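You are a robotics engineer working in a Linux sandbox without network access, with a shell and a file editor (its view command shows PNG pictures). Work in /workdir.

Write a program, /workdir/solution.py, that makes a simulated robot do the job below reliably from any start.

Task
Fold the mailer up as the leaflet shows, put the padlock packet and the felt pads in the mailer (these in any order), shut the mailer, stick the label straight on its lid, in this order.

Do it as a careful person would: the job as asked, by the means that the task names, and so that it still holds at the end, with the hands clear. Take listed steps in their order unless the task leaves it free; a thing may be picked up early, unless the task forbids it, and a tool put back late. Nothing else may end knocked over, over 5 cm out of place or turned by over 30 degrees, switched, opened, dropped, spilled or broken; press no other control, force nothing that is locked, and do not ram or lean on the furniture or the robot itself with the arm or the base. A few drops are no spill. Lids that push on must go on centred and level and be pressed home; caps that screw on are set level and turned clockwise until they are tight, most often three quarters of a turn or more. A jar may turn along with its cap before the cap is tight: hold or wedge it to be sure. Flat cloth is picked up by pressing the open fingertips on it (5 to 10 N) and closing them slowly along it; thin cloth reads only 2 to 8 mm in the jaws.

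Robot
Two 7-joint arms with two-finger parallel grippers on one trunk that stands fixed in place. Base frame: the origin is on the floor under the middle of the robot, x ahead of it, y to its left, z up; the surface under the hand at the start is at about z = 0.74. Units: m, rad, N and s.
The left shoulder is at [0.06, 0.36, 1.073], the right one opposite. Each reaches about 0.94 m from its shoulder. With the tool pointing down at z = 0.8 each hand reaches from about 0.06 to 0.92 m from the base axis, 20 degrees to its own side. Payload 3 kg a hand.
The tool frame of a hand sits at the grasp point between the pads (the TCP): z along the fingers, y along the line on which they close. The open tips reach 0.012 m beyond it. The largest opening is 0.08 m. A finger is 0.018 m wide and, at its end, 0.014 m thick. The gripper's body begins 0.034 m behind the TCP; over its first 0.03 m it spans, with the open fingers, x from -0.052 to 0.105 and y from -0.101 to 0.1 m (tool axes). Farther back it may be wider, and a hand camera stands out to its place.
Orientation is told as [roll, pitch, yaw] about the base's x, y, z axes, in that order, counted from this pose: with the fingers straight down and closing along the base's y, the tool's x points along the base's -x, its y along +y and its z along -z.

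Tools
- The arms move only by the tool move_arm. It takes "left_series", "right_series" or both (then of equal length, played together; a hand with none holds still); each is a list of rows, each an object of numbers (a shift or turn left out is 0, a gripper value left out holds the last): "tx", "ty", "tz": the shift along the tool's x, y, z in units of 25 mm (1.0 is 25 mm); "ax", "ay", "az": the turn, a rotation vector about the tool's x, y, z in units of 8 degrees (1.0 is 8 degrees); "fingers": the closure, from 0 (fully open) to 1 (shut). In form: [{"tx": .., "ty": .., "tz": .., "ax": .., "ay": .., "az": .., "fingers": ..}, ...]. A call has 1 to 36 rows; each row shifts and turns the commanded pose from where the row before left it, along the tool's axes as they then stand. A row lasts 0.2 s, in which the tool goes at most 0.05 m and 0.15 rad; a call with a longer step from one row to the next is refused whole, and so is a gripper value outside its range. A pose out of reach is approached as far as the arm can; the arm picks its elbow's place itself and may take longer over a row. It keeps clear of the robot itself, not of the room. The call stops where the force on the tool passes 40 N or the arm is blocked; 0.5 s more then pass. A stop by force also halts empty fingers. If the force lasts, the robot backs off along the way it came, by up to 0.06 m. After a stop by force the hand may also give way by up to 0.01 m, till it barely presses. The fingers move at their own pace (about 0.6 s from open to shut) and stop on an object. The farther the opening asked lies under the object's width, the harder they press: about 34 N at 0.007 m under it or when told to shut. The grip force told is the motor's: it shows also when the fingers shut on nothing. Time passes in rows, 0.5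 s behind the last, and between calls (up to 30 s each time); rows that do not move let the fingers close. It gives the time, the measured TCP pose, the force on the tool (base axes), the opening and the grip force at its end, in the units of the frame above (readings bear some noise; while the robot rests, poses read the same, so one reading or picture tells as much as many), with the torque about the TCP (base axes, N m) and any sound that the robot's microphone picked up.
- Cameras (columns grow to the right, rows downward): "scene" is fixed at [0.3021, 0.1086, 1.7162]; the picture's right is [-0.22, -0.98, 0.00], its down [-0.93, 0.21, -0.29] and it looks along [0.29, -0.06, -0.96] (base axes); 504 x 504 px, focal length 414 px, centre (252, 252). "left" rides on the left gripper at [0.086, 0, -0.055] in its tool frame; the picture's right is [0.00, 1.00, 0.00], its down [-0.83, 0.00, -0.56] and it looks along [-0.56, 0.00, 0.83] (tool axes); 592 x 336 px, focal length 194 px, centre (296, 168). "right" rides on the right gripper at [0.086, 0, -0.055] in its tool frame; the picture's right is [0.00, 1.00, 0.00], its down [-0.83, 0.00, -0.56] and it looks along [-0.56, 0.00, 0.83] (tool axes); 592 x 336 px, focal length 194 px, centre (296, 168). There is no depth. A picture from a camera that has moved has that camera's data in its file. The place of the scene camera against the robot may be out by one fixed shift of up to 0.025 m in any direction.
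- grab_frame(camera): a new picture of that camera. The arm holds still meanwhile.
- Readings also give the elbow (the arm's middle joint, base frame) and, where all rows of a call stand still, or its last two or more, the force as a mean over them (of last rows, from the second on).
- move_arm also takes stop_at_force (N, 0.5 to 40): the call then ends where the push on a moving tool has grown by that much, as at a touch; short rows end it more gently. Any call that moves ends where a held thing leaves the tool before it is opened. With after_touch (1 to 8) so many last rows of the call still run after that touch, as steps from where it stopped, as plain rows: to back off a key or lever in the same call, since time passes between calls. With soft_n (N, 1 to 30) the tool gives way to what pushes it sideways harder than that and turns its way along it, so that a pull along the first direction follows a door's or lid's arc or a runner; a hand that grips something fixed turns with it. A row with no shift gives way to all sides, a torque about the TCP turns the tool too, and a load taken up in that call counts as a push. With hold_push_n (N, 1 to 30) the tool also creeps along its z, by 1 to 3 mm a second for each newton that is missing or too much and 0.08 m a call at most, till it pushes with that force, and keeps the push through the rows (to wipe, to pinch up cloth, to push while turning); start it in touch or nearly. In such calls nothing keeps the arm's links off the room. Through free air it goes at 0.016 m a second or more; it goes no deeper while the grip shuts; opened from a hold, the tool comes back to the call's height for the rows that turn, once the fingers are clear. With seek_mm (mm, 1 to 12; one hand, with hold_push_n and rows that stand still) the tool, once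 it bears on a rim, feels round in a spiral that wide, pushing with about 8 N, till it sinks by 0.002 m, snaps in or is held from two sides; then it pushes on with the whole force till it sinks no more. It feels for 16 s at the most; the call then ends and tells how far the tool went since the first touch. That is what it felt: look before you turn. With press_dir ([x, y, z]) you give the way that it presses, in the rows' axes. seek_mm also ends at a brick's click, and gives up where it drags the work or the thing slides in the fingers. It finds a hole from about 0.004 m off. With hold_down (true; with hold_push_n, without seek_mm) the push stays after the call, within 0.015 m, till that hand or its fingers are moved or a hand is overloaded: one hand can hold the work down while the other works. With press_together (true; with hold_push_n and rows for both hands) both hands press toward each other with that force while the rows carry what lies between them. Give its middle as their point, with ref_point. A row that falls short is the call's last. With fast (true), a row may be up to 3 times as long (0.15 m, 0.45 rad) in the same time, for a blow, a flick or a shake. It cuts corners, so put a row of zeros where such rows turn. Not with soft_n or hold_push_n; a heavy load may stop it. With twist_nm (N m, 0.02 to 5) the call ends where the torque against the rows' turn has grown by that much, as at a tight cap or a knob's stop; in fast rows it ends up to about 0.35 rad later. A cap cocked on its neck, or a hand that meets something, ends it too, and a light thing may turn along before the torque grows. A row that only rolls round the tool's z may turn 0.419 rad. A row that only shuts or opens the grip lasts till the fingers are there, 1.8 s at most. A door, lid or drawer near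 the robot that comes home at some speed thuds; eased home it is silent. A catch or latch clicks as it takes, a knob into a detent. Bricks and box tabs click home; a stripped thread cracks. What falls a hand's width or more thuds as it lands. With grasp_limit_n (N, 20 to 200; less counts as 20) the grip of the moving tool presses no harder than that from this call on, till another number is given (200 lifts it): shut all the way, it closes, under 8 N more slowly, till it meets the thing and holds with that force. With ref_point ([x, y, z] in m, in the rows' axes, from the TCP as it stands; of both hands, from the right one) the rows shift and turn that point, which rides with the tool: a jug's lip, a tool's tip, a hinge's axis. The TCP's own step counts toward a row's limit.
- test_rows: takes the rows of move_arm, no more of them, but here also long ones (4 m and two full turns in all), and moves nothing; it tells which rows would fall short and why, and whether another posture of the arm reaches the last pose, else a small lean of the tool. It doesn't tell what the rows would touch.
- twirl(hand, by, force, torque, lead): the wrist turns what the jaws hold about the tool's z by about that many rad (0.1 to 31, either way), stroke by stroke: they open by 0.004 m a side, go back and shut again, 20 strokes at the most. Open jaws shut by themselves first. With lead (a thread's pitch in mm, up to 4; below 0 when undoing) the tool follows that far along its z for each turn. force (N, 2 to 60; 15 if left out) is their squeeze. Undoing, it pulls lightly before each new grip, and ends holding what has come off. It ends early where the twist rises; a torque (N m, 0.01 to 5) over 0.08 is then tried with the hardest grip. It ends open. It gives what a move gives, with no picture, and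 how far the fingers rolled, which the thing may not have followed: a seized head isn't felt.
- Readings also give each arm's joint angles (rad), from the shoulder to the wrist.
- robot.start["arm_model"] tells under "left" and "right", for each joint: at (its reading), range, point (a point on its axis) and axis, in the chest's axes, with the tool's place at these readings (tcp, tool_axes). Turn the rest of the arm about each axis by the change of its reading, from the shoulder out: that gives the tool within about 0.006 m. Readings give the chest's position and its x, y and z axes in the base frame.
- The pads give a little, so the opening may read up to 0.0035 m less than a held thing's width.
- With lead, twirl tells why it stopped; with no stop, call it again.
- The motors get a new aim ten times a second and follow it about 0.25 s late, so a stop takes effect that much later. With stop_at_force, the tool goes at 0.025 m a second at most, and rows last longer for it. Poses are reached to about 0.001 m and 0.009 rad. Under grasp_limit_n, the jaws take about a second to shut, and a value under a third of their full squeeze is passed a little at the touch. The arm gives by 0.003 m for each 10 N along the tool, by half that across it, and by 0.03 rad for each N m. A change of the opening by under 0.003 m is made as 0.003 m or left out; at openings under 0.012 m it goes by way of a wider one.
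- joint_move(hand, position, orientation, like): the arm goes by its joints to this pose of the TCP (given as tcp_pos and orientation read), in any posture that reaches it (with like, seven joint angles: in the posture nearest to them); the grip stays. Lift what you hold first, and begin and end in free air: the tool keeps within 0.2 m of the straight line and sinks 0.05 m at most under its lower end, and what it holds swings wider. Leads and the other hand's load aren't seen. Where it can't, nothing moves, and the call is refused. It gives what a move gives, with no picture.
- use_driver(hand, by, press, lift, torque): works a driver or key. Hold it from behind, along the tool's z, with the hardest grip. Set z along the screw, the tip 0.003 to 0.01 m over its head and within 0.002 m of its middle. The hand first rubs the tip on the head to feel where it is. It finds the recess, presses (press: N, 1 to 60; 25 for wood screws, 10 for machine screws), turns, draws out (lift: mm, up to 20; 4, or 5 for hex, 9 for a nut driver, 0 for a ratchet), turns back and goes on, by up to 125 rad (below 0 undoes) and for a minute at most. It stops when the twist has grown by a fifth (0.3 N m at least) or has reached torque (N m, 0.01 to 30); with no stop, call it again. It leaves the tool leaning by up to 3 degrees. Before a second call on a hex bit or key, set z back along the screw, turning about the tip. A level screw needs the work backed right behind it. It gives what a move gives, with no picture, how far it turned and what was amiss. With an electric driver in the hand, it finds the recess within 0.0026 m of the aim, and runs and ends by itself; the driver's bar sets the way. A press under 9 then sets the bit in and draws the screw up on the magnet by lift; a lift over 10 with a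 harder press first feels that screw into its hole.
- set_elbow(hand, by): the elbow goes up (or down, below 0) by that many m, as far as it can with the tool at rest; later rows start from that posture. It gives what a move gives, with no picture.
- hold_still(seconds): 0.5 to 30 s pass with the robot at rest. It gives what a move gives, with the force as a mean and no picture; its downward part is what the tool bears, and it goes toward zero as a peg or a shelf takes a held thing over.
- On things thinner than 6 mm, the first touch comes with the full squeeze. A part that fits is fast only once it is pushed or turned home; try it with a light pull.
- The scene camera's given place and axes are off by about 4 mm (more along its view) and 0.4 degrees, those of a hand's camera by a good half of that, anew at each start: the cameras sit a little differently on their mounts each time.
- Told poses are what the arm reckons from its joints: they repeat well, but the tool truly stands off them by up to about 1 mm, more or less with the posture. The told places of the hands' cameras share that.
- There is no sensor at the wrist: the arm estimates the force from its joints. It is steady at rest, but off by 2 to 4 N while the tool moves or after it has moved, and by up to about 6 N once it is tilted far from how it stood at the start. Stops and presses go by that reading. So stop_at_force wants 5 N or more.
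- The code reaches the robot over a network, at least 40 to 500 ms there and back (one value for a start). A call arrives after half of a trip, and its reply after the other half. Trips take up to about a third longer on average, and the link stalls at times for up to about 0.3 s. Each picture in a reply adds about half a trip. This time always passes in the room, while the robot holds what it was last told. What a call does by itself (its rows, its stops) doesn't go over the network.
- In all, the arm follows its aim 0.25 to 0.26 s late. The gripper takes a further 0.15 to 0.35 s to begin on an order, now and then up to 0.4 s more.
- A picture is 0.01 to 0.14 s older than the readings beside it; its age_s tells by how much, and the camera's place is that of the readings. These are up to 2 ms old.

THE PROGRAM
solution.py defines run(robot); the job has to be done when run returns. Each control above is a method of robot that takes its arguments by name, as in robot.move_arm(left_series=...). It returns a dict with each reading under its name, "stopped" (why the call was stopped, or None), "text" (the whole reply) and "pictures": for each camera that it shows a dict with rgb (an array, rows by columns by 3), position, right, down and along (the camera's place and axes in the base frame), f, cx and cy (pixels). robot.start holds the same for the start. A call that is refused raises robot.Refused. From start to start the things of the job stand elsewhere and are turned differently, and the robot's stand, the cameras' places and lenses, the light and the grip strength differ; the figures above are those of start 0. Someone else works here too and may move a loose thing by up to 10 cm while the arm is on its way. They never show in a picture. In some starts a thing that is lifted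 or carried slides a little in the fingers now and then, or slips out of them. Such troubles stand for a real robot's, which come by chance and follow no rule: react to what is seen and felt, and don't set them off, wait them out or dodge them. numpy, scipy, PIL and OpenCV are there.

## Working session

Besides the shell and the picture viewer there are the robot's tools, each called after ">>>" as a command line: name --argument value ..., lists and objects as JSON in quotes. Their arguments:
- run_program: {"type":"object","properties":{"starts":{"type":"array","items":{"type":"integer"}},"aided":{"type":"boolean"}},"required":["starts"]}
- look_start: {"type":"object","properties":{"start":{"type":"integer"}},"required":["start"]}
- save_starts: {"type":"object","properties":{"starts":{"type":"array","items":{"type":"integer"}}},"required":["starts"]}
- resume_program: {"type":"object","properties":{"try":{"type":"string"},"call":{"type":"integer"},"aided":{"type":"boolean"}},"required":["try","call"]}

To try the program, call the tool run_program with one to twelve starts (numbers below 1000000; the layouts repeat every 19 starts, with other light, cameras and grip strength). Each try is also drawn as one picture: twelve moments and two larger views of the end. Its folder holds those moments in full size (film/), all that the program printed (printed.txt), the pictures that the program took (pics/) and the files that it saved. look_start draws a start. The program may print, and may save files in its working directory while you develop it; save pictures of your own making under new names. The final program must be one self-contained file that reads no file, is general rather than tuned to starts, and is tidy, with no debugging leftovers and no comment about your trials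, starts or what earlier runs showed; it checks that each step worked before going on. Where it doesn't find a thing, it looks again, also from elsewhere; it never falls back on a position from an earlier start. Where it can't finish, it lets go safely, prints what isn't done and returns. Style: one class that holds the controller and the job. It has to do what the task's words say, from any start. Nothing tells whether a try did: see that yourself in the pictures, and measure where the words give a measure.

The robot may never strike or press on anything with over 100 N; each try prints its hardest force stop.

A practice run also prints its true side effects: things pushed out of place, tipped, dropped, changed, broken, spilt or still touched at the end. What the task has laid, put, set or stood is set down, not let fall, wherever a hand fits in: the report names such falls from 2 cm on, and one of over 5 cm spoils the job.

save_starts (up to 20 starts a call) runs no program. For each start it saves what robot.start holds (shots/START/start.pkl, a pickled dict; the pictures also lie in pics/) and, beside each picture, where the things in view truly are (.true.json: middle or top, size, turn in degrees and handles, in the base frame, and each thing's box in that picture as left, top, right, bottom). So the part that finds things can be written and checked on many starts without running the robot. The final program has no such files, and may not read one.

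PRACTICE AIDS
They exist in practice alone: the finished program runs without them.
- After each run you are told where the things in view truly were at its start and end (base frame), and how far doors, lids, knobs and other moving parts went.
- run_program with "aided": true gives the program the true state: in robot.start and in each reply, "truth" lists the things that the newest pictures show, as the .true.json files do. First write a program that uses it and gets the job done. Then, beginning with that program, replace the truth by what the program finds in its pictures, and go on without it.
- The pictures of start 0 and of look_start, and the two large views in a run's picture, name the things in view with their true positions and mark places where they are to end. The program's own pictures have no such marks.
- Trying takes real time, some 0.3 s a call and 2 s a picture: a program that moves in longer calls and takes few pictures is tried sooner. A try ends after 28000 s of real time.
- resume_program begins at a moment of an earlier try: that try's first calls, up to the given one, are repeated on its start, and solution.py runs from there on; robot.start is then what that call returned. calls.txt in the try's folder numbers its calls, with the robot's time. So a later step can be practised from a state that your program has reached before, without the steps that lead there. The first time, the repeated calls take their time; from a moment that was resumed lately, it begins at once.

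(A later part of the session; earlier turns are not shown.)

View /workdir/v/scenes0.png

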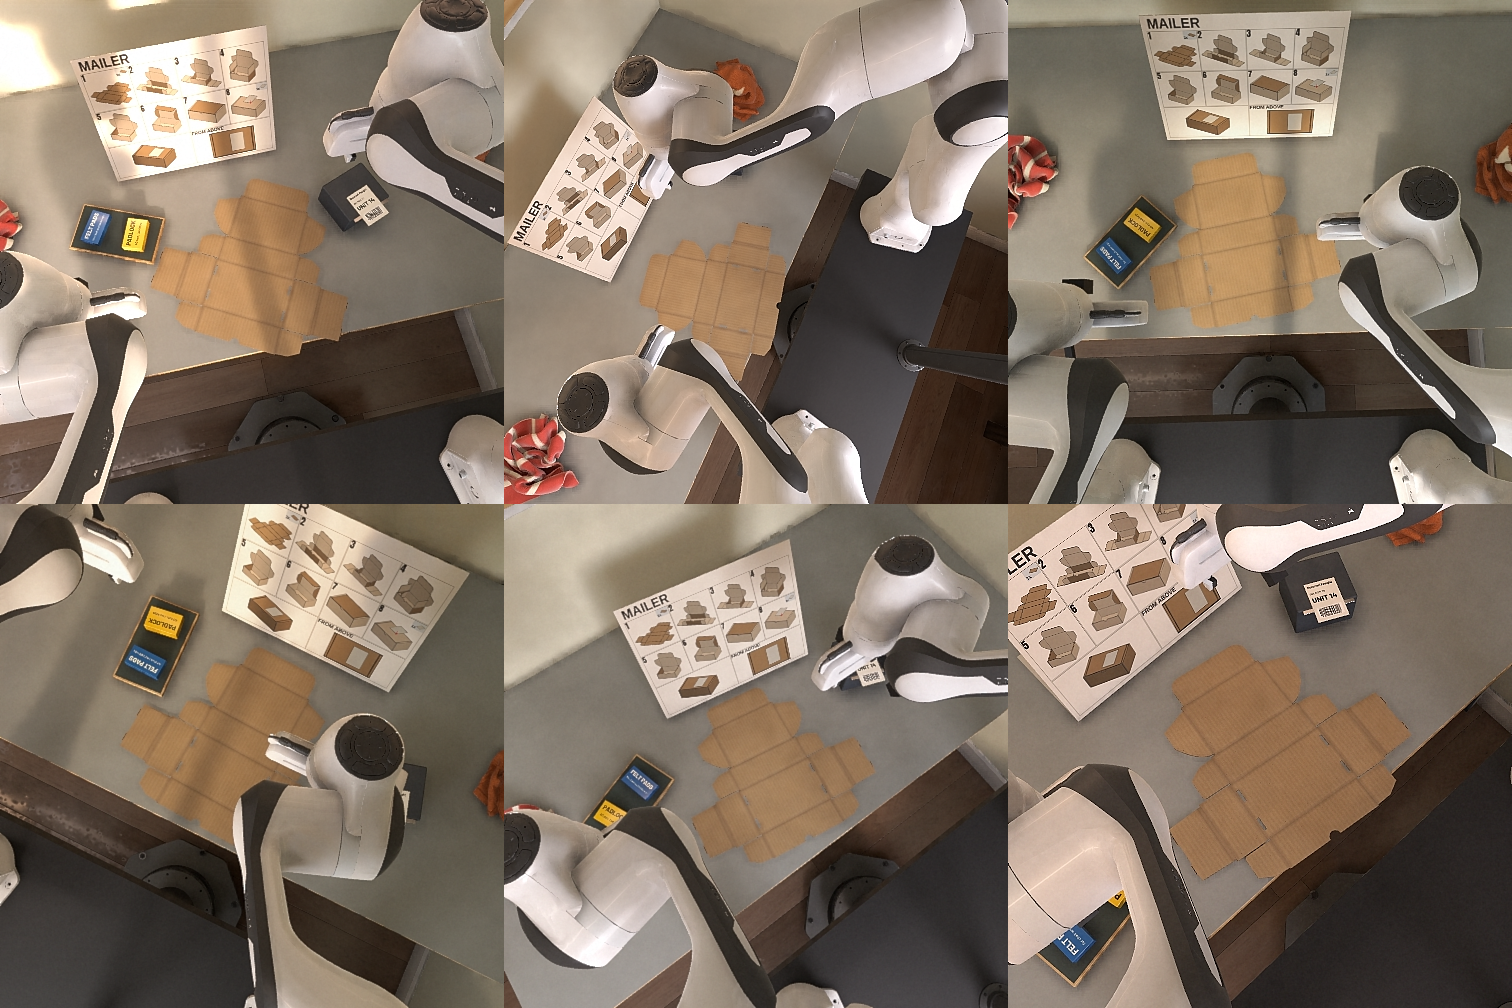

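View /workdir/v/scenes1.png

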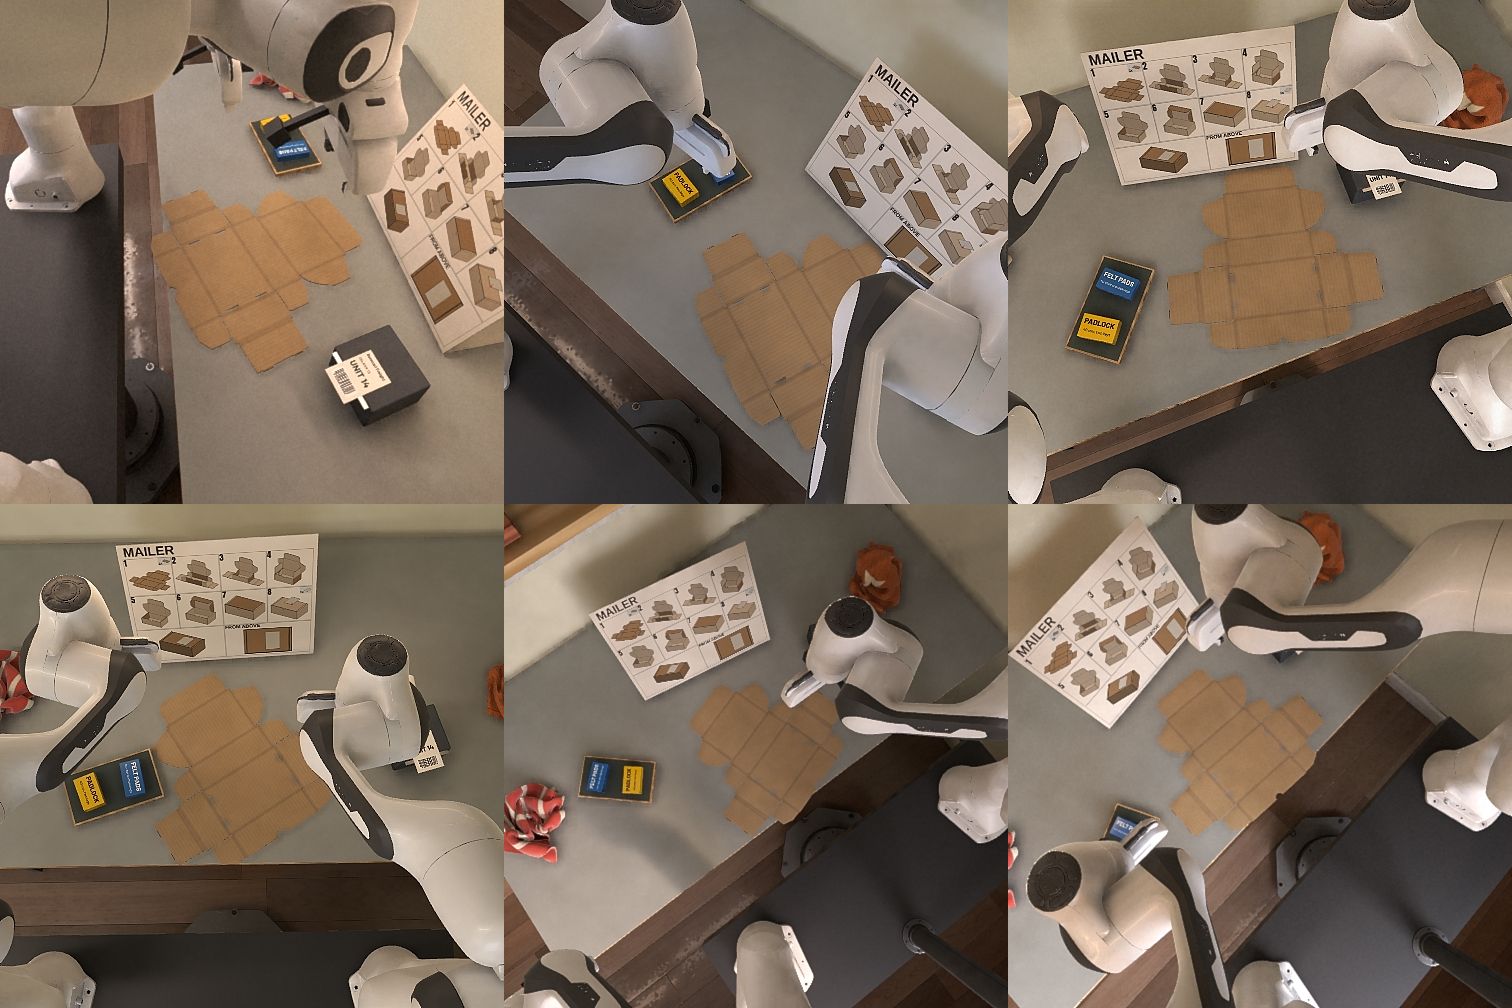

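View /workdir/v/scenes2.png

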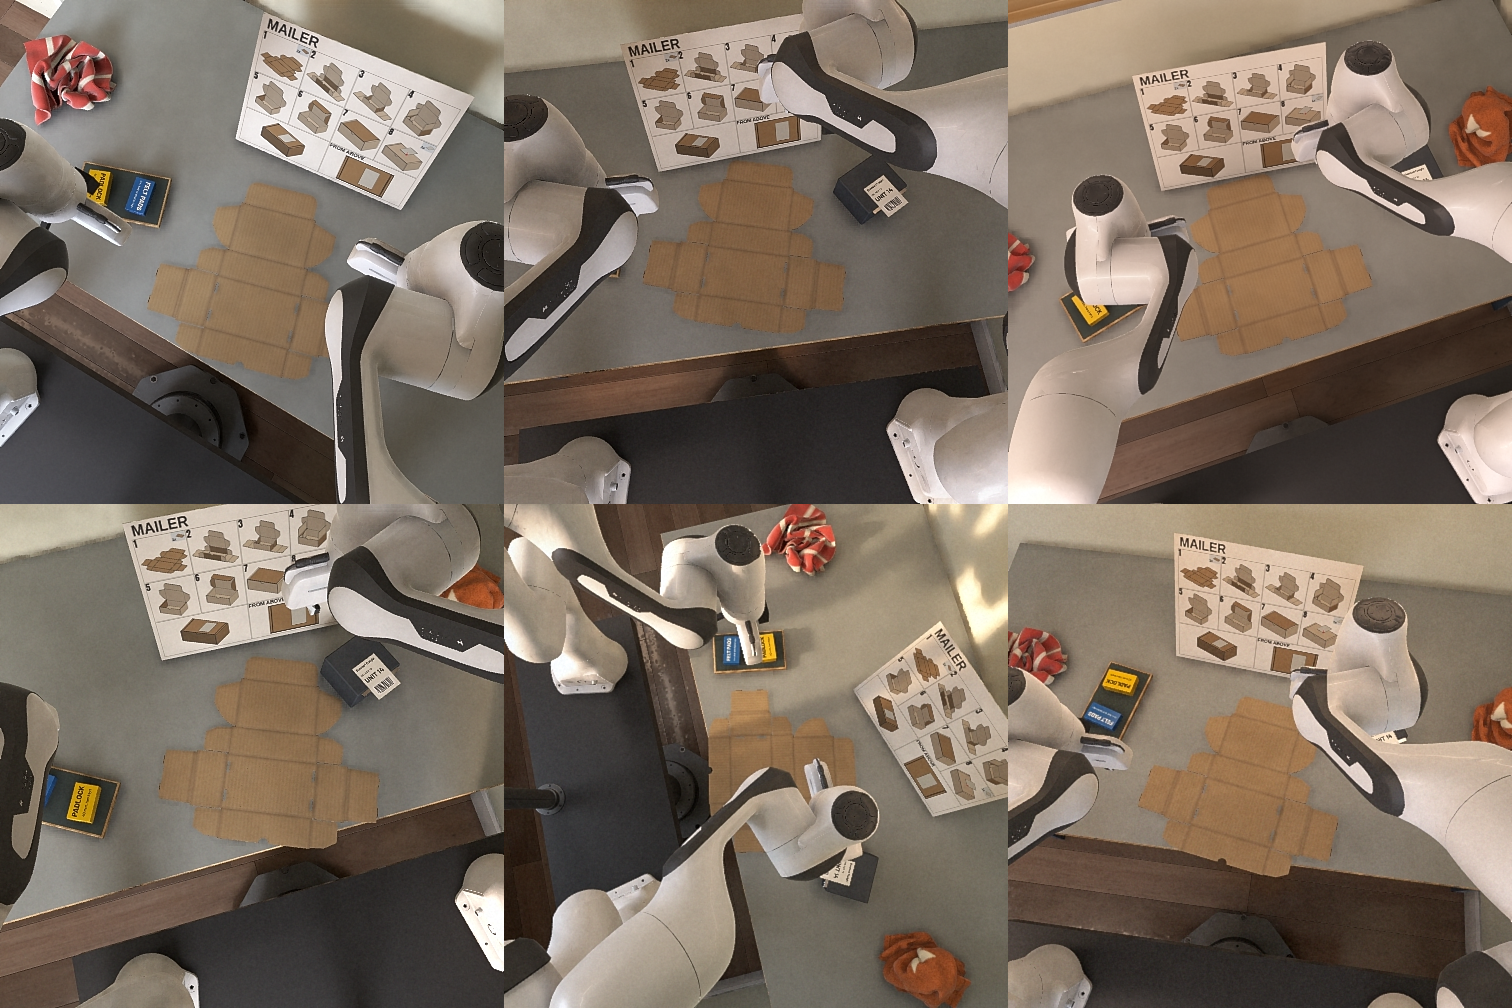

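```bash
cd /workdir; python3 -c "
import json,pickle
import numpy as np
for i in range(19):
    T={}
    for c in ['scene','left','right']:
        for x in json.load(open('shots/%d/pics/000_%s.true.json'%(i,c)))['things']: T[x['name']]=x
    s=pickle.load(open('shots/%d/start.pkl'%i,'rb'))
    print(i,s['left_tcp_pos'],s['right_tcp_pos'],s['chest position'],np.round(s['pictures']['scene']['position'],2),s['pictures']['scene']['f'],s['pictures']['left']['f'])
    for n in ['mailer','padlock packet','felt pads','order board','address label','label feeder']:
        if n in T: x=T[n];print('    ',n,x['centre'],x['size'],x['yaw'],x['foot_top_z'])
    print('    ',[n for n in T if not n.startswith('mailer') and n not in ['padlock packet','felt pads','order board','address label','label feeder']])
"
```

```text
0 [0.4496, 0.3289, 1.0285] [0.6287, -0.1986, 1.0845] [0.0001, 0.0, 1.0731] [0.3  0.11 1.72] 413.8 193.9
     mailer [0.5, 0.056, 0.741] [0.196, 0.118, 0.003] -118.0 [0.74, 0.743]
     padlock packet [0.691, 0.295, 0.765] [0.075, 0.048, 0.022] -19.0 [0.754, 0.776]
     felt pads [0.729, 0.387, 0.763] [0.08, 0.045, 0.018] -28.0 [0.754, 0.772]
     order board [0.71, 0.341, 0.747] [0.12, 0.21, 0.014] -23.0 [0.74, 0.754]
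     address label [0.631, -0.258, 0.815] [0.06, 0.085, 0.0] -68.0 [0.814, 0.816]
     label feeder [0.668, -0.243, 0.777] [0.12, 0.118, 0.075] -68.0 [0.74, 0.815]
     []
1 [0.4342, 0.294, 1.0535] [0.5844, -0.123, 1.078] [0.0, 0.0002, 1.073] [0.29 0.13 1.8 ] 349.5 193.9
     mailer [0.359, 0.061, 0.741] [0.196, 0.118, 0.003] -77.0 [0.74, 0.743]
     padlock packet [0.516, 0.408, 0.765] [0.075, 0.048, 0.022] 124.0 [0.754, 0.776]
     felt pads [0.43, 0.358, 0.763] [0.08, 0.045, 0.018] 115.0 [0.754, 0.772]
     order board [0.473, 0.383, 0.747] [0.12, 0.21, 0.014] 120.0 [0.74, 0.754]
     address label [0.551, -0.35, 0.815] [0.06, 0.085, 0.0] -70.0 [0.814, 0.816]
     label feeder [0.589, -0.336, 0.777] [0.12, 0.118, 0.075] -70.0 [0.74, 0.815]
     []
2 [0.4278, 0.2983, 1.0717] [0.5601, -0.1788, 1.0047] [-0.0001, 0.0001, 1.0731] [0.45 0.02 1.77] 417.4 193.9
     mailer [0.518, 0.058, 0.741] [0.196, 0.118, 0.003] -80.0 [0.74, 0.743]
     padlock packet [0.633, 0.304, 0.765] [0.075, 0.048, 0.022] 51.0 [0.754, 0.776]
     felt pads [0.56, 0.372, 0.763] [0.08, 0.045, 0.018] 42.0 [0.754, 0.772]
     address label [0.606, -0.323, 0.815] [0.06, 0.085, 0.0] -101.0 [0.814, 0.816]
     label feeder [0.646, -0.33, 0.777] [0.12, 0.118, 0.075] -101.0 [0.74, 0.815]
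     []
3 [0.6301, 0.2758, 1.083] [0.4979, -0.1967, 1.0056] [-0.0001, -0.0001, 1.0731] [ 0.36 -0.12  1.74] 462.3 193.9
     mailer [0.45, -0.019, 0.741] [0.196, 0.118, 0.003] -93.0 [0.74, 0.743]
     padlock packet [0.698, 0.247, 0.765] [0.075, 0.048, 0.022] 97.0 [0.754, 0.776]
     felt pads [0.598, 0.241, 0.763] [0.08, 0.045, 0.018] 88.0 [0.754, 0.772]
     order board [0.648, 0.244, 0.747] [0.12, 0.21, 0.014] 93.0 [0.74, 0.754]
     address label [0.527, -0.362, 0.815] [0.06, 0.085, 0.0] -75.0 [0.814, 0.816]
     label feeder [0.566, -0.352, 0.777] [0.12, 0.118, 0.075] -75.0 [0.74, 0.815]
     []
4 [0.502, 0.452, 1.0606] [0.551, -0.1035, 1.038] [0.0, 0.0001, 1.0729] [0.33 0.27 1.74] 411.0 193.9
     mailer [0.469, 0.097, 0.741] [0.196, 0.118, 0.003] -98.0 [0.74, 0.743]
     padlock packet [0.657, 0.463, 0.765] [0.075, 0.048, 0.022] -155.0 [0.754, 0.776]
     felt pads [0.693, 0.37, 0.763] [0.08, 0.045, 0.018] -164.0 [0.754, 0.772]
     order board [0.675, 0.417, 0.747] [0.12, 0.21, 0.014] -159.0 [0.74, 0.754]
     address label [0.597, -0.253, 0.815] [0.06, 0.085, 0.0] -109.0 [0.814, 0.816]
     label feeder [0.635, -0.266, 0.777] [0.12, 0.118, 0.075] -109.0 [0.74, 0.815]
     []
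5 [0.4254, 0.3321, 1.0547] [0.6339, -0.1225, 0.9917] [-0.0001, -0.0, 1.0731] [0.15 0.24 1.74] 576.7 193.9
     mailer [0.364, -0.017, 0.741] [0.196, 0.118, 0.003] -96.0 [0.74, 0.743]
     padlock packet [0.432, 0.333, 0.765] [0.075, 0.048, 0.022] 16.0 [0.754, 0.776]
     felt pads [0.411, 0.431, 0.763] [0.08, 0.045, 0.018] 7.0 [0.754, 0.772]
     order board [0.422, 0.382, 0.747] [0.12, 0.21, 0.014] 12.0 [0.74, 0.754]
     address label [0.569, -0.284, 0.815] [0.06, 0.085, 0.0] -114.0 [0.814, 0.816]
     label feeder [0.606, -0.301, 0.777] [0.12, 0.118, 0.075] -114.0 [0.74, 0.815]
     []
6 [0.4272, 0.2954, 0.9928] [0.5454, -0.038, 1.0826] [0.0002, -0.0001, 1.073] [ 0.36 -0.5   1.52] 460.5 193.9
     mailer [0.384, 0.053, 0.741] [0.196, 0.118, 0.003] -71.0 [0.74, 0.743]
     padlock packet [0.574, 0.46, 0.765] [0.075, 0.048, 0.022] -167.0 [0.754, 0.776]
     felt pads [0.589, 0.361, 0.763] [0.08, 0.045, 0.018] -176.0 [0.754, 0.772]
     order board [0.581, 0.41, 0.747] [0.12, 0.21, 0.014] -171.0 [0.74, 0.754]
     address label [0.557, -0.242, 0.815] [0.06, 0.085, 0.0] -77.0 [0.814, 0.816]
     []
7 [0.574, 0.2039, 1.0756] [0.5854, -0.251, 1.0746] [0.0, 0.0001, 1.0731] [ 0.33 -0.13  1.74] 475.7 193.9
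     mailer [0.493, -0.064, 0.741] [0.196, 0.118, 0.003] -111.0 [0.74, 0.743]
     padlock packet [0.606, 0.304, 0.765] [0.075, 0.048, 0.022] -102.0 [0.754, 0.776]
     felt pads [0.702, 0.277, 0.763] [0.08, 0.045, 0.018] -111.0 [0.754, 0.772]
     order board [0.654, 0.29, 0.747] [0.12, 0.21, 0.014] -106.0 [0.74, 0.754]
     address label [0.627, -0.361, 0.815] [0.06, 0.085, 0.0] -122.0 [0.814, 0.816]
     label feeder [0.661, -0.383, 0.777] [0.12, 0.118, 0.075] -122.0 [0.74, 0.815]
     []
8 [0.6237, 0.2935, 1.0298] [0.4926, -0.1969, 1.053] [0.0001, -0.0002, 1.0729] [0.12 0.11 1.75] 476.5 193.9
     mailer [0.366, -0.046, 0.741] [0.196, 0.118, 0.003] -103.0 [0.74, 0.743]
     padlock packet [0.405, 0.326, 0.765] [0.075, 0.048, 0.022] -123.0 [0.754, 0.776]
     felt pads [0.485, 0.266, 0.763] [0.08, 0.045, 0.018] -132.0 [0.754, 0.772]
     order board [0.445, 0.296, 0.747] [0.12, 0.21, 0.014] -127.0 [0.74, 0.754]
     address label [0.494, -0.343, 0.815] [0.06, 0.085, 0.0] -94.0 [0.814, 0.816]
     label feeder [0.534, -0.346, 0.777] [0.12, 0.118, 0.075] -94.0 [0.74, 0.815]
     []
9 [0.6388, 0.1901, 1.0548] [0.5376, -0.2499, 1.0533] [-0.0, 0.0002, 1.0728] [ 0.18 -0.08  2.12] 614.2 193.9
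     mailer [0.476, -0.071, 0.741] [0.196, 0.118, 0.003] -58.0 [0.74, 0.743]
     padlock packet [0.472, 0.295, 0.765] [0.075, 0.048, 0.022] -158.0 [0.754, 0.776]
     felt pads [0.502, 0.199, 0.763] [0.08, 0.045, 0.018] -167.0 [0.754, 0.772]
     order board [0.487, 0.247, 0.747] [0.12, 0.21, 0.014] -162.0 [0.74, 0.754]
     address label [0.54, -0.449, 0.815] [0.06, 0.085, 0.0] -75.0 [0.814, 0.816]
     label feeder [0.579, -0.438, 0.777] [0.12, 0.118, 0.075] -75.0 [0.74, 0.815]
     []
10 [0.3147, 0.6943, 0.9972] [0.5051, -0.1218, 1.0521] [-0.0, 0.0, 1.0731] [0.35 0.18 1.89] 395.9 193.9
     mailer [0.436, 0.004, 0.741] [0.196, 0.118, 0.003] -72.0 [0.74, 0.743]
     padlock packet [0.646, 0.385, 0.765] [0.075, 0.048, 0.022] -38.0 [0.754, 0.776]
     felt pads [0.712, 0.459, 0.763] [0.08, 0.045, 0.018] -47.0 [0.754, 0.772]
     address label [0.589, -0.303, 0.815] [0.06, 0.085, 0.0] -112.0 [0.814, 0.816]
     label feeder [0.627, -0.318, 0.777] [0.12, 0.118, 0.075] -112.0 [0.74, 0.815]
     []
11 [0.4627, 0.3042, 0.9994] [0.6331, -0.1631, 1.0751] [0.0, 0.0, 1.073] [0.33 0.11 1.78] 391.9 193.9
     mailer [0.471, -0.02, 0.741] [0.196, 0.118, 0.003] -94.0 [0.74, 0.743]
     padlock packet [0.522, 0.407, 0.765] [0.075, 0.048, 0.022] -151.0 [0.754, 0.776]
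     felt pads [0.564, 0.316, 0.763] [0.08, 0.045, 0.018] -160.0 [0.754, 0.772]
     order board [0.543, 0.362, 0.747] [0.12, 0.21, 0.014] -155.0 [0.74, 0.754]
     address label [0.605, -0.343, 0.815] [0.06, 0.085, 0.0] -97.0 [0.814, 0.816]
     label feeder [0.645, -0.348, 0.777] [0.12, 0.118, 0.075] -97.0 [0.74, 0.815]
     []
12 [0.4414, 0.2814, 1.0319] [0.5827, -0.2283, 1.0738] [-0.0001, -0.0001, 1.0731] [ 0.39 -0.06  1.79] 470.3 193.9
     mailer [0.459, -0.032, 0.741] [0.196, 0.118, 0.003] -75.0 [0.74, 0.743]
     padlock packet [0.526, 0.414, 0.765] [0.075, 0.048, 0.022] -158.0 [0.754, 0.776]
     felt pads [0.557, 0.319, 0.763] [0.08, 0.045, 0.018] -167.0 [0.754, 0.772]
     order board [0.541, 0.366, 0.747] [0.12, 0.21, 0.014] -162.0 [0.74, 0.754]
     address label [0.538, -0.323, 0.815] [0.06, 0.085, 0.0] -119.0 [0.814, 0.816]
     label feeder [0.573, -0.342, 0.777] [0.12, 0.118, 0.075] -119.0 [0.74, 0.815]
     []
13 [0.4807, 0.2105, 1.041] [0.6437, -0.1721, 1.0623] [0.0, 0.0002, 1.073] [ 0.18 -0.02  1.71] 428.4 193.9
     mailer [0.431, -0.013, 0.741] [0.196, 0.118, 0.003] -106.0 [0.74, 0.743]
     padlock packet [0.626, 0.302, 0.765] [0.075, 0.048, 0.022] 82.0 [0.754, 0.776]
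     felt pads [0.528, 0.323, 0.763] [0.08, 0.045, 0.018] 73.0 [0.754, 0.772]
     order board [0.577, 0.313, 0.747] [0.12, 0.21, 0.014] 78.0 [0.74, 0.754]
     address label [0.554, -0.355, 0.815] [0.06, 0.085, 0.0] -61.0 [0.814, 0.816]
     label feeder [0.59, -0.335, 0.777] [0.12, 0.118, 0.075] -61.0 [0.74, 0.815]
     []
14 [0.5411, 0.2148, 1.0548] [0.6243, -0.2102, 1.0754] [-0.0001, -0.0, 1.073] [0.16 0.12 2.11] 608.9 193.9
     mailer [0.485, -0.03, 0.741] [0.196, 0.118, 0.003] -91.0 [0.74, 0.743]
     padlock packet [0.571, 0.37, 0.765] [0.075, 0.048, 0.022] -161.0 [0.754, 0.776]
     felt pads [0.598, 0.274, 0.763] [0.08, 0.045, 0.018] -170.0 [0.754, 0.772]
     order board [0.585, 0.322, 0.747] [0.12, 0.21, 0.014] -165.0 [0.74, 0.754]
     address label [0.606, -0.434, 0.815] [0.06, 0.085, 0.0] -88.0 [0.814, 0.816]
     []
15 [0.4962, 0.4267, 1.055] [0.5858, -0.1343, 1.0777] [0.0, 0.0001, 1.0731] [0.19 0.12 1.76] 489.6 193.9
     mailer [0.388, 0.029, 0.741] [0.196, 0.118, 0.003] -112.0 [0.74, 0.743]
     padlock packet [0.45, 0.408, 0.765] [0.075, 0.048, 0.022] -25.0 [0.754, 0.776]
     felt pads [0.498, 0.496, 0.763] [0.08, 0.045, 0.018] -34.0 [0.754, 0.772]
     order board [0.474, 0.452, 0.747] [0.12, 0.21, 0.014] -29.0 [0.74, 0.754]
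     address label [0.54, -0.244, 0.815] [0.06, 0.085, 0.0] -68.0 [0.814, 0.816]
     label feeder [0.577, -0.229, 0.777] [0.12, 0.118, 0.075] -68.0 [0.74, 0.815]
     []
16 [0.4708, 0.2377, 0.979] [0.5332, -0.2017, 0.9811] [-0.0, -0.0, 1.0729] [ 0.4  -0.15  1.78] 365.4 193.9
     mailer [0.41, -0.054, 0.741] [0.196, 0.118, 0.003] -102.0 [0.74, 0.743]
     padlock packet [0.536, 0.275, 0.765] [0.075, 0.048, 0.022] 84.0 [0.754, 0.776]
     felt pads [0.437, 0.293, 0.763] [0.08, 0.045, 0.018] 75.0 [0.754, 0.772]
     order board [0.486, 0.284, 0.747] [0.12, 0.21, 0.014] 80.0 [0.74, 0.754]
     address label [0.557, -0.362, 0.815] [0.06, 0.085, 0.0] -120.0 [0.814, 0.816]
     label feeder [0.592, -0.383, 0.777] [0.12, 0.118, 0.075] -120.0 [0.74, 0.815]
     []
17 [0.4692, 0.2966, 0.9881] [0.6417, -0.1618, 0.9836] [-0.0001, -0.0001, 1.0731] [ 0.28 -0.04  1.73] 429.0 193.9
     mailer [0.463, 0.022, 0.741] [0.196, 0.118, 0.003] -99.0 [0.74, 0.743]
     padlock packet [0.749, 0.363, 0.765] [0.075, 0.048, 0.022] 82.0 [0.754, 0.776]
     felt pads [0.651, 0.384, 0.763] [0.08, 0.045, 0.018] 73.0 [0.754, 0.772]
     address label [0.656, -0.293, 0.815] [0.06, 0.085, 0.0] -62.0 [0.814, 0.816]
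     label feeder [0.692, -0.274, 0.777] [0.12, 0.118, 0.075] -62.0 [0.74, 0.815]
     []
18 [0.5422, 0.255, 1.0419] [0.5452, -0.203, 1.0108] [0.0001, 0.0, 1.0729] [ 0.38 -0.12  1.76] 447.4 193.9
     mailer [0.45, 0.028, 0.741] [0.196, 0.118, 0.003] -94.0 [0.74, 0.743]
     padlock packet [0.638, 0.342, 0.765] [0.075, 0.048, 0.022] 91.0 [0.754, 0.776]
     felt pads [0.538, 0.348, 0.763] [0.08, 0.045, 0.018] 82.0 [0.754, 0.772]
     order board [0.588, 0.345, 0.747] [0.12, 0.21, 0.014] 87.0 [0.74, 0.754]
     address label [0.572, -0.342, 0.815] [0.06, 0.085, 0.0] -115.0 [0.814, 0.816]
     label feeder [0.609, -0.359, 0.777] [0.12, 0.118, 0.075] -115.0 [0.74, 0.815]
     []
```

```bash
cd /workdir; python3 -c "
from PIL import Image
im=Image.open('shots/9/pics/000_scene.png').crop((105,20,330,165)).resize((1575,1015),Image.LANCZOS); im.save('v/leaf.png')
im=Image.open('shots/8/pics/000_scene.png').crop((140,150,400,370)).resize((1300,1100),Image.LANCZOS); im.save('v/blank.png')
"
```

```text
(no output)
```

View /workdir/v/leaf.png

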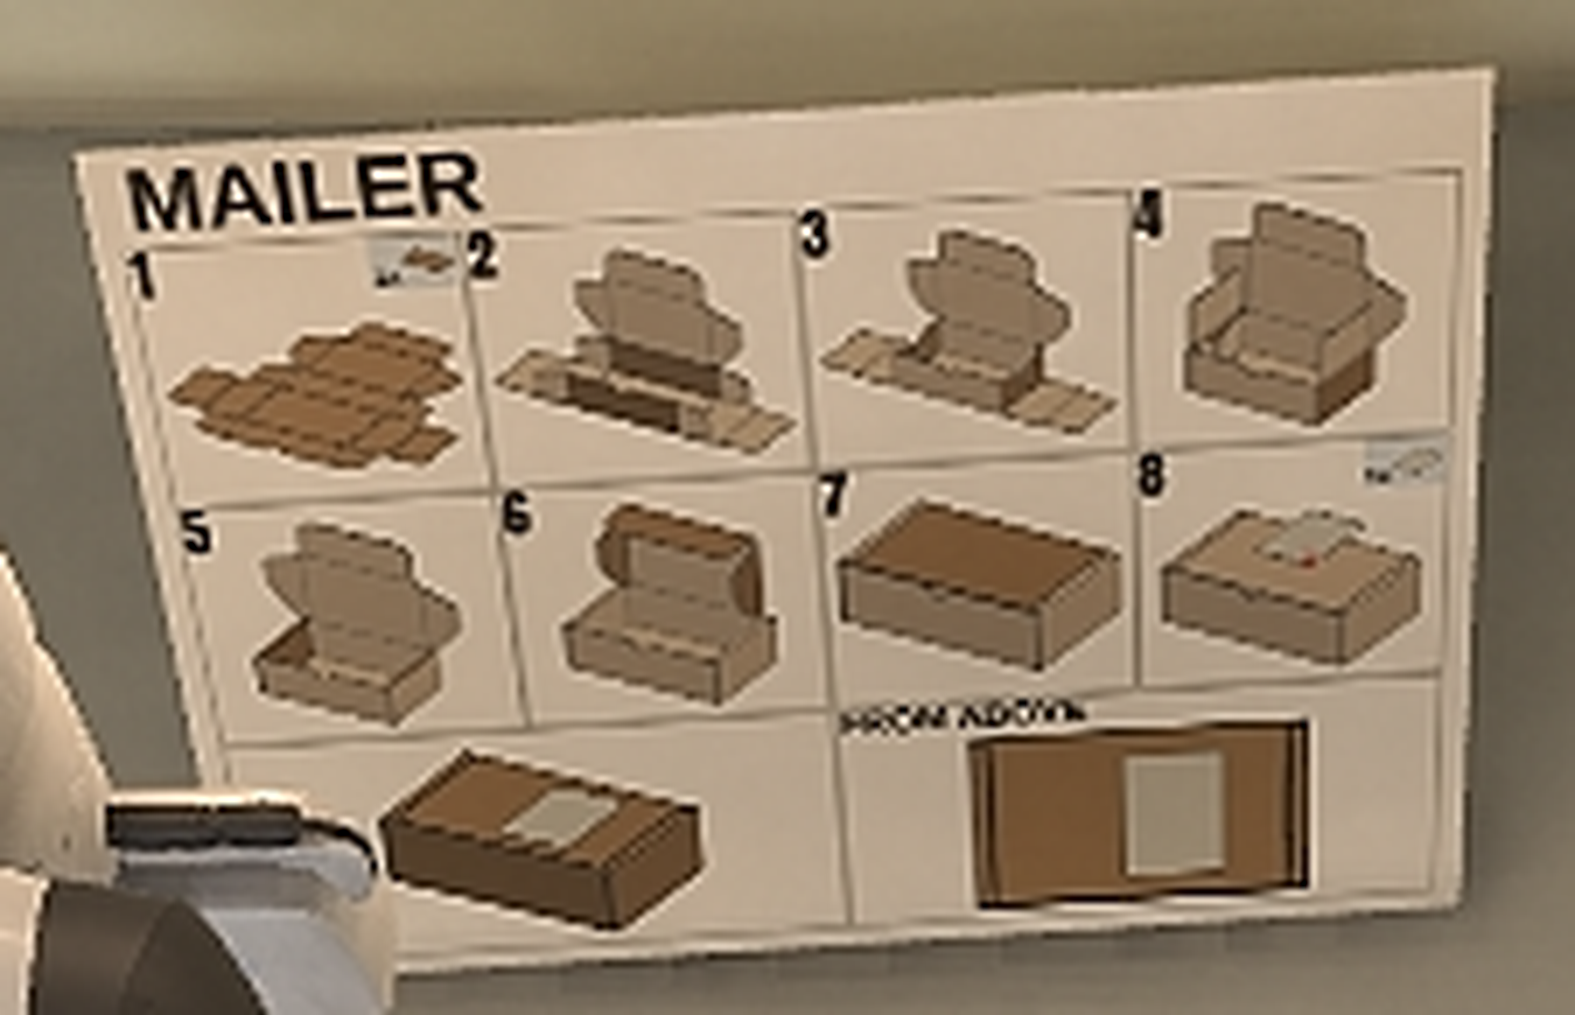

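View /workdir/v/blank.png

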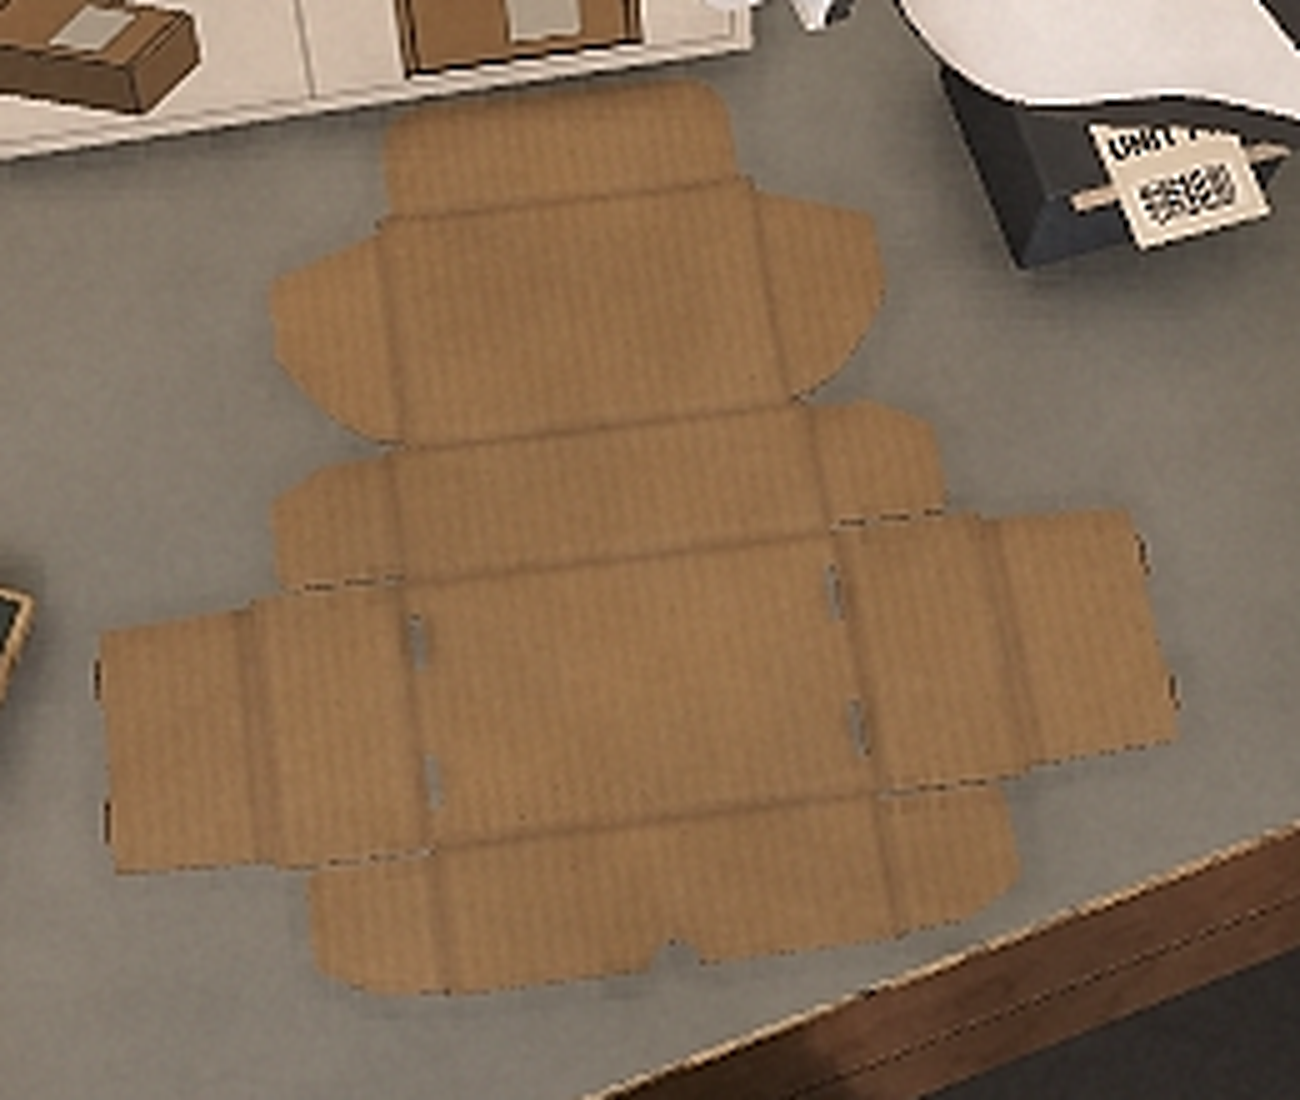

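```bash
cd /workdir; python3 -c "import mujoco" ; python3 -c "import matplotlib"; python3 -c "import numba"; which gcc g++ cc; python3 -c "
import json,pickle
import numpy as np
from collections import defaultdict
D=defaultdict(list)
for i in range(19):
    T={}
    for c in ['scene','left','right']:
        for x in json.load(open('shots/%d/pics/000_%s.true.json'%(i,c)))['things']: T[x['name']]=x
    m=T['mailer'];a=np.radians(m['yaw']);R=np.array([[np.cos(a),np.sin(a)],[-np.sin(a),np.cos(a)]])
    for n,x in T.items():
        if 'pivot' in x:
            D[n].append(np.r_[R@(np.array(x['pivot'][:2])-m['centre'][:2]),R@(np.array(x['centre'][:2])-m['centre'][:2]),R@np.array(x['axis'][:2]),x['pivot'][2],x['now']])
for n,v in D.items(): print(n,len(v),np.round(np.mean(v,0),4),np.round(np.std(v,0)[:4],4))
"
cat > lib.py <<'E'
import numpy as np, json, pickle
from scipy.spatial.transform import Rotation as Rot, Slerp
from PIL import Image
DOWN=np.diag([-1.,1,-1])
def rpy2R(o): return Rot.from_euler('xyz',o).as_matrix()@DOWN
def R2rpy(R): return Rot.from_matrix(R@DOWN).as_euler('xyz')
def rot(ax,deg):
    ax=np.array(ax,float); return Rot.from_rotvec(ax/np.linalg.norm(ax)*np.radians(deg)).as_matrix()
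def Rx(d): return rot([1,0,0],d)
def Ry(d): return rot([0,1,0],d)
def Rz(d): return rot([0,0,1],d)
class Ctl:
    def __init__(s,robot):
        s.r=robot; s.last=robot.start; s.cmd={}; s.T={}
        for h in ('left','right'): s.sync(h)
        s.note(robot.start)
    def note(s,rep):
        s.last=rep
        t=rep.get('truth')
        if t is not None:
            s.rawtruth=t
            if isinstance(t,dict): t=t.get('things',[])
            for x in t: s.T[x['name']]=x
        return rep
    def pose(s,h): return np.array(s.last[h+'_tcp_pos']),rpy2R(s.last[h+'_orientation'])
    def sync(s,h): s.cmd[h]=s.pose(h)
    def go(s,step=0.04,turn=0.13,hold=0,**kw):
        """left=[(p,R,f),...], right=[...]"""
        paths={h:kw.pop(h) for h in ('left','right') if h in kw}
        n=max(len(p) for p in paths.values())
        rows={h:[] for h in paths}
        for i in range(n):
            k=1; seg={}
            for h,P in paths.items():
                w=P[min(i,len(P)-1)]
                p0,R0=s.cmd[h]; p1=p0 if w[0] is None else np.array(w[0],float); R1=R0 if w[1] is None else w[1]
                rv=Rot.from_matrix(R0.T@R1).as_rotvec()
                k=max(k,int(np.ceil(np.linalg.norm(p1-p0)/step)),int(np.ceil(np.linalg.norm(rv)/turn)))
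                seg[h]=(p0,R0,p1,R1,rv,w[2] if len(w)>2 else None)
            for h,(p0,R0,p1,R1,rv,f) in seg.items():
                for j in range(k):
                    Rj=R0@Rot.from_rotvec(rv*j/k).as_matrix()
                    t=Rj.T@(p1-p0)/k/0.025; a=np.degrees(rv/k)/8
                    row=dict(zip(('tx','ty','tz','ax','ay','az'),map(float,np.r_[t,a])))
                    if f is not None: row['fingers']=float(f)
                    rows[h].append(row)
                s.cmd[h]=(p1,R1)
        for h in rows: rows[h]+=[{'tx':0.0}]*hold
        N=len(next(iter(rows.values())))
        for a in range(0,N,36):
            rep=s.note(s.r.move_arm(**{h+'_series':rows[h][a:a+36] for h in rows},**kw))
            if rep['stopped']:
                print('STOP',rep['stopped'])
                for h in rows: s.sync(h)
                break
        return rep
    def snap(s,cam,name):
        rep=s.note(s.r.grab_frame(camera=cam)); p=rep['pictures'][cam]
        pickle.dump(p,open(name+'.pkl','wb')); Image.fromarray(np.array(p['rgb'],np.uint8)).save(name+'.png'); return p
E
cat > solution.py <<'E'
import sys,time; sys.path.insert(0,'/workdir')
from lib import *
def run(robot):
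    c=Ctl(robot)
    print(type(robot.start['truth']), robot.start['truth'])
    print([a for a in dir(robot) if not a.startswith('_')])
    t=time.time()
    rep=c.go(left=[([0.55,0.25,1.0],DOWN)],right=[([0.7,-0.1,1.0],Ry(-20)@DOWN)])
    print(time.time()-t, rep['text'], rep.keys(), rep['pictures'].keys())
    t=time.time()
    c.snap('right','leaf1')
    print(time.time()-t, c.last['text'],c.last.keys())
    rep=c.go(right=[([0.8,-0.05,0.93],Ry(-20)@DOWN)])
    c.snap('right','leaf2')
    rep=c.go(right=[([0.6,-0.2,0.95],DOWN)])
    rep=c.go(right=[([0.63,-0.26,0.87],DOWN)],left=[([0.55,0.05,0.92],DOWN)])
    c.snap('right','feeder'); c.snap('left','blank')
    print(c.last['text'], c.cmd)
E
```

```text
mailer left front ear 7 [-9.500e-02 -9.160e-02 -1.210e-01 -8.950e-02  3.000e-04  9.994e-01
  7.410e-01  0.000e+00] [0.0007 0.0006 0.0007 0.0009]
mailer left inner wall 16 [-1.680e-01  2.000e-04 -1.990e-01  1.000e-04  4.000e-04  9.992e-01
  7.410e-01  0.000e+00] [0.0004 0.001  0.0003 0.0011]
mailer left wall top 14 [-1.610e-01 -0.000e+00 -1.649e-01 -1.000e-04 -8.000e-04  9.992e-01
  7.410e-01  0.000e+00] [0.0004 0.0008 0.0003 0.0009]
mailer left outer wall 11 [-9.820e-02  0.000e+00 -1.298e-01 -2.000e-04 -1.200e-03  9.991e-01
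  7.410e-01  0.000e+00] [0.0005 0.0006 0.0003 0.0008]
mailer right lid wing 18 [ 8.730e-02  1.777e-01  1.108e-01  1.799e-01 -6.000e-04 -9.991e-01
  7.410e-01  0.000e+00] [0.0009 0.0005 0.0009 0.0007]
mailer front wall 4 [ 2.000e-04 -5.880e-02  4.000e-04 -9.020e-02 -9.992e-01  2.200e-03
  7.410e-01  0.000e+00] [0.0005 0.0005 0.0002 0.0002]
mailer right back ear 18 [ 0.0951  0.0912  0.1213  0.089  -0.001  -0.9994  0.741   0.    ] [0.0007 0.0006 0.0007 0.0007]
mailer tuck flap 8 [2.000e-04 2.366e-01 0.000e+00 2.649e-01 9.992e-01 1.000e-04 7.410e-01
 0.000e+00] [0.0015 0.0003 0.0016 0.0003]
mailer lid 14 [ 2.000e-04  1.219e-01  4.000e-04  1.795e-01  9.996e-01 -1.800e-03
  7.410e-01  0.000e+00] [0.0007 0.0004 0.001  0.0005]
mailer left back ear 9 [-0.0949  0.0912 -0.1211  0.0891 -0.0014  0.9996  0.741   0.    ] [0.0005 0.0006 0.0005 0.0008]
mailer left lid wing 6 [-8.670e-02  1.780e-01 -1.101e-01  1.802e-01  8.000e-04  9.997e-01
  7.410e-01  0.000e+00] [0.0013 0.0006 0.0012 0.0006]
mailer back wall 12 [ 3.000e-04  5.900e-02  3.000e-04  9.070e-02  9.996e-01 -1.800e-03
  7.410e-01  0.000e+00] [0.0004 0.0004 0.0005 0.0005]
mailer right inner wall 9 [ 1.682e-01 -3.000e-04  1.992e-01 -3.000e-04 -1.800e-03 -9.991e-01
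  7.410e-01  0.000e+00] [0.0004 0.0009 0.0003 0.001 ]
mailer right wall top 11 [ 1.614e-01 -2.000e-04  1.650e-01 -3.000e-04 -1.900e-03 -9.992e-01
  7.410e-01  0.000e+00] [0.0005 0.0008 0.0004 0.0008]
mailer right outer wall 10 [ 9.850e-02 -3.000e-04  1.300e-01 -1.000e-04 -1.800e-03 -9.991e-01
  7.410e-01  0.000e+00] [0.0005 0.0005 0.0005 0.0006]
mailer right front ear 5 [ 0.0948 -0.0916  0.1211 -0.0893 -0.0041 -0.999   0.741   0.    ] [0.0006 0.0008 0.0005 0.0005]Traceback (most recent call last):
  File "<string>", line 1, in <module>
    import matplotlib
ModuleNotFoundError: No module named 'matplotlib'
Traceback (most recent call last):
  File "<string>", line 1, in <module>
    import numba
ModuleNotFoundError: No module named 'numba'
which: no gcc in (/usr/local/sbin:/usr/local/bin:/usr/sbin:/usr/bin:/sbin:/bin)
which: no g++ in (/usr/local/sbin:/usr/local/bin:/usr/sbin:/usr/bin:/sbin:/bin)
which: no cc in (/usr/local/sbin:/usr/local/bin:/usr/sbin:/usr/bin:/sbin:/bin)
```

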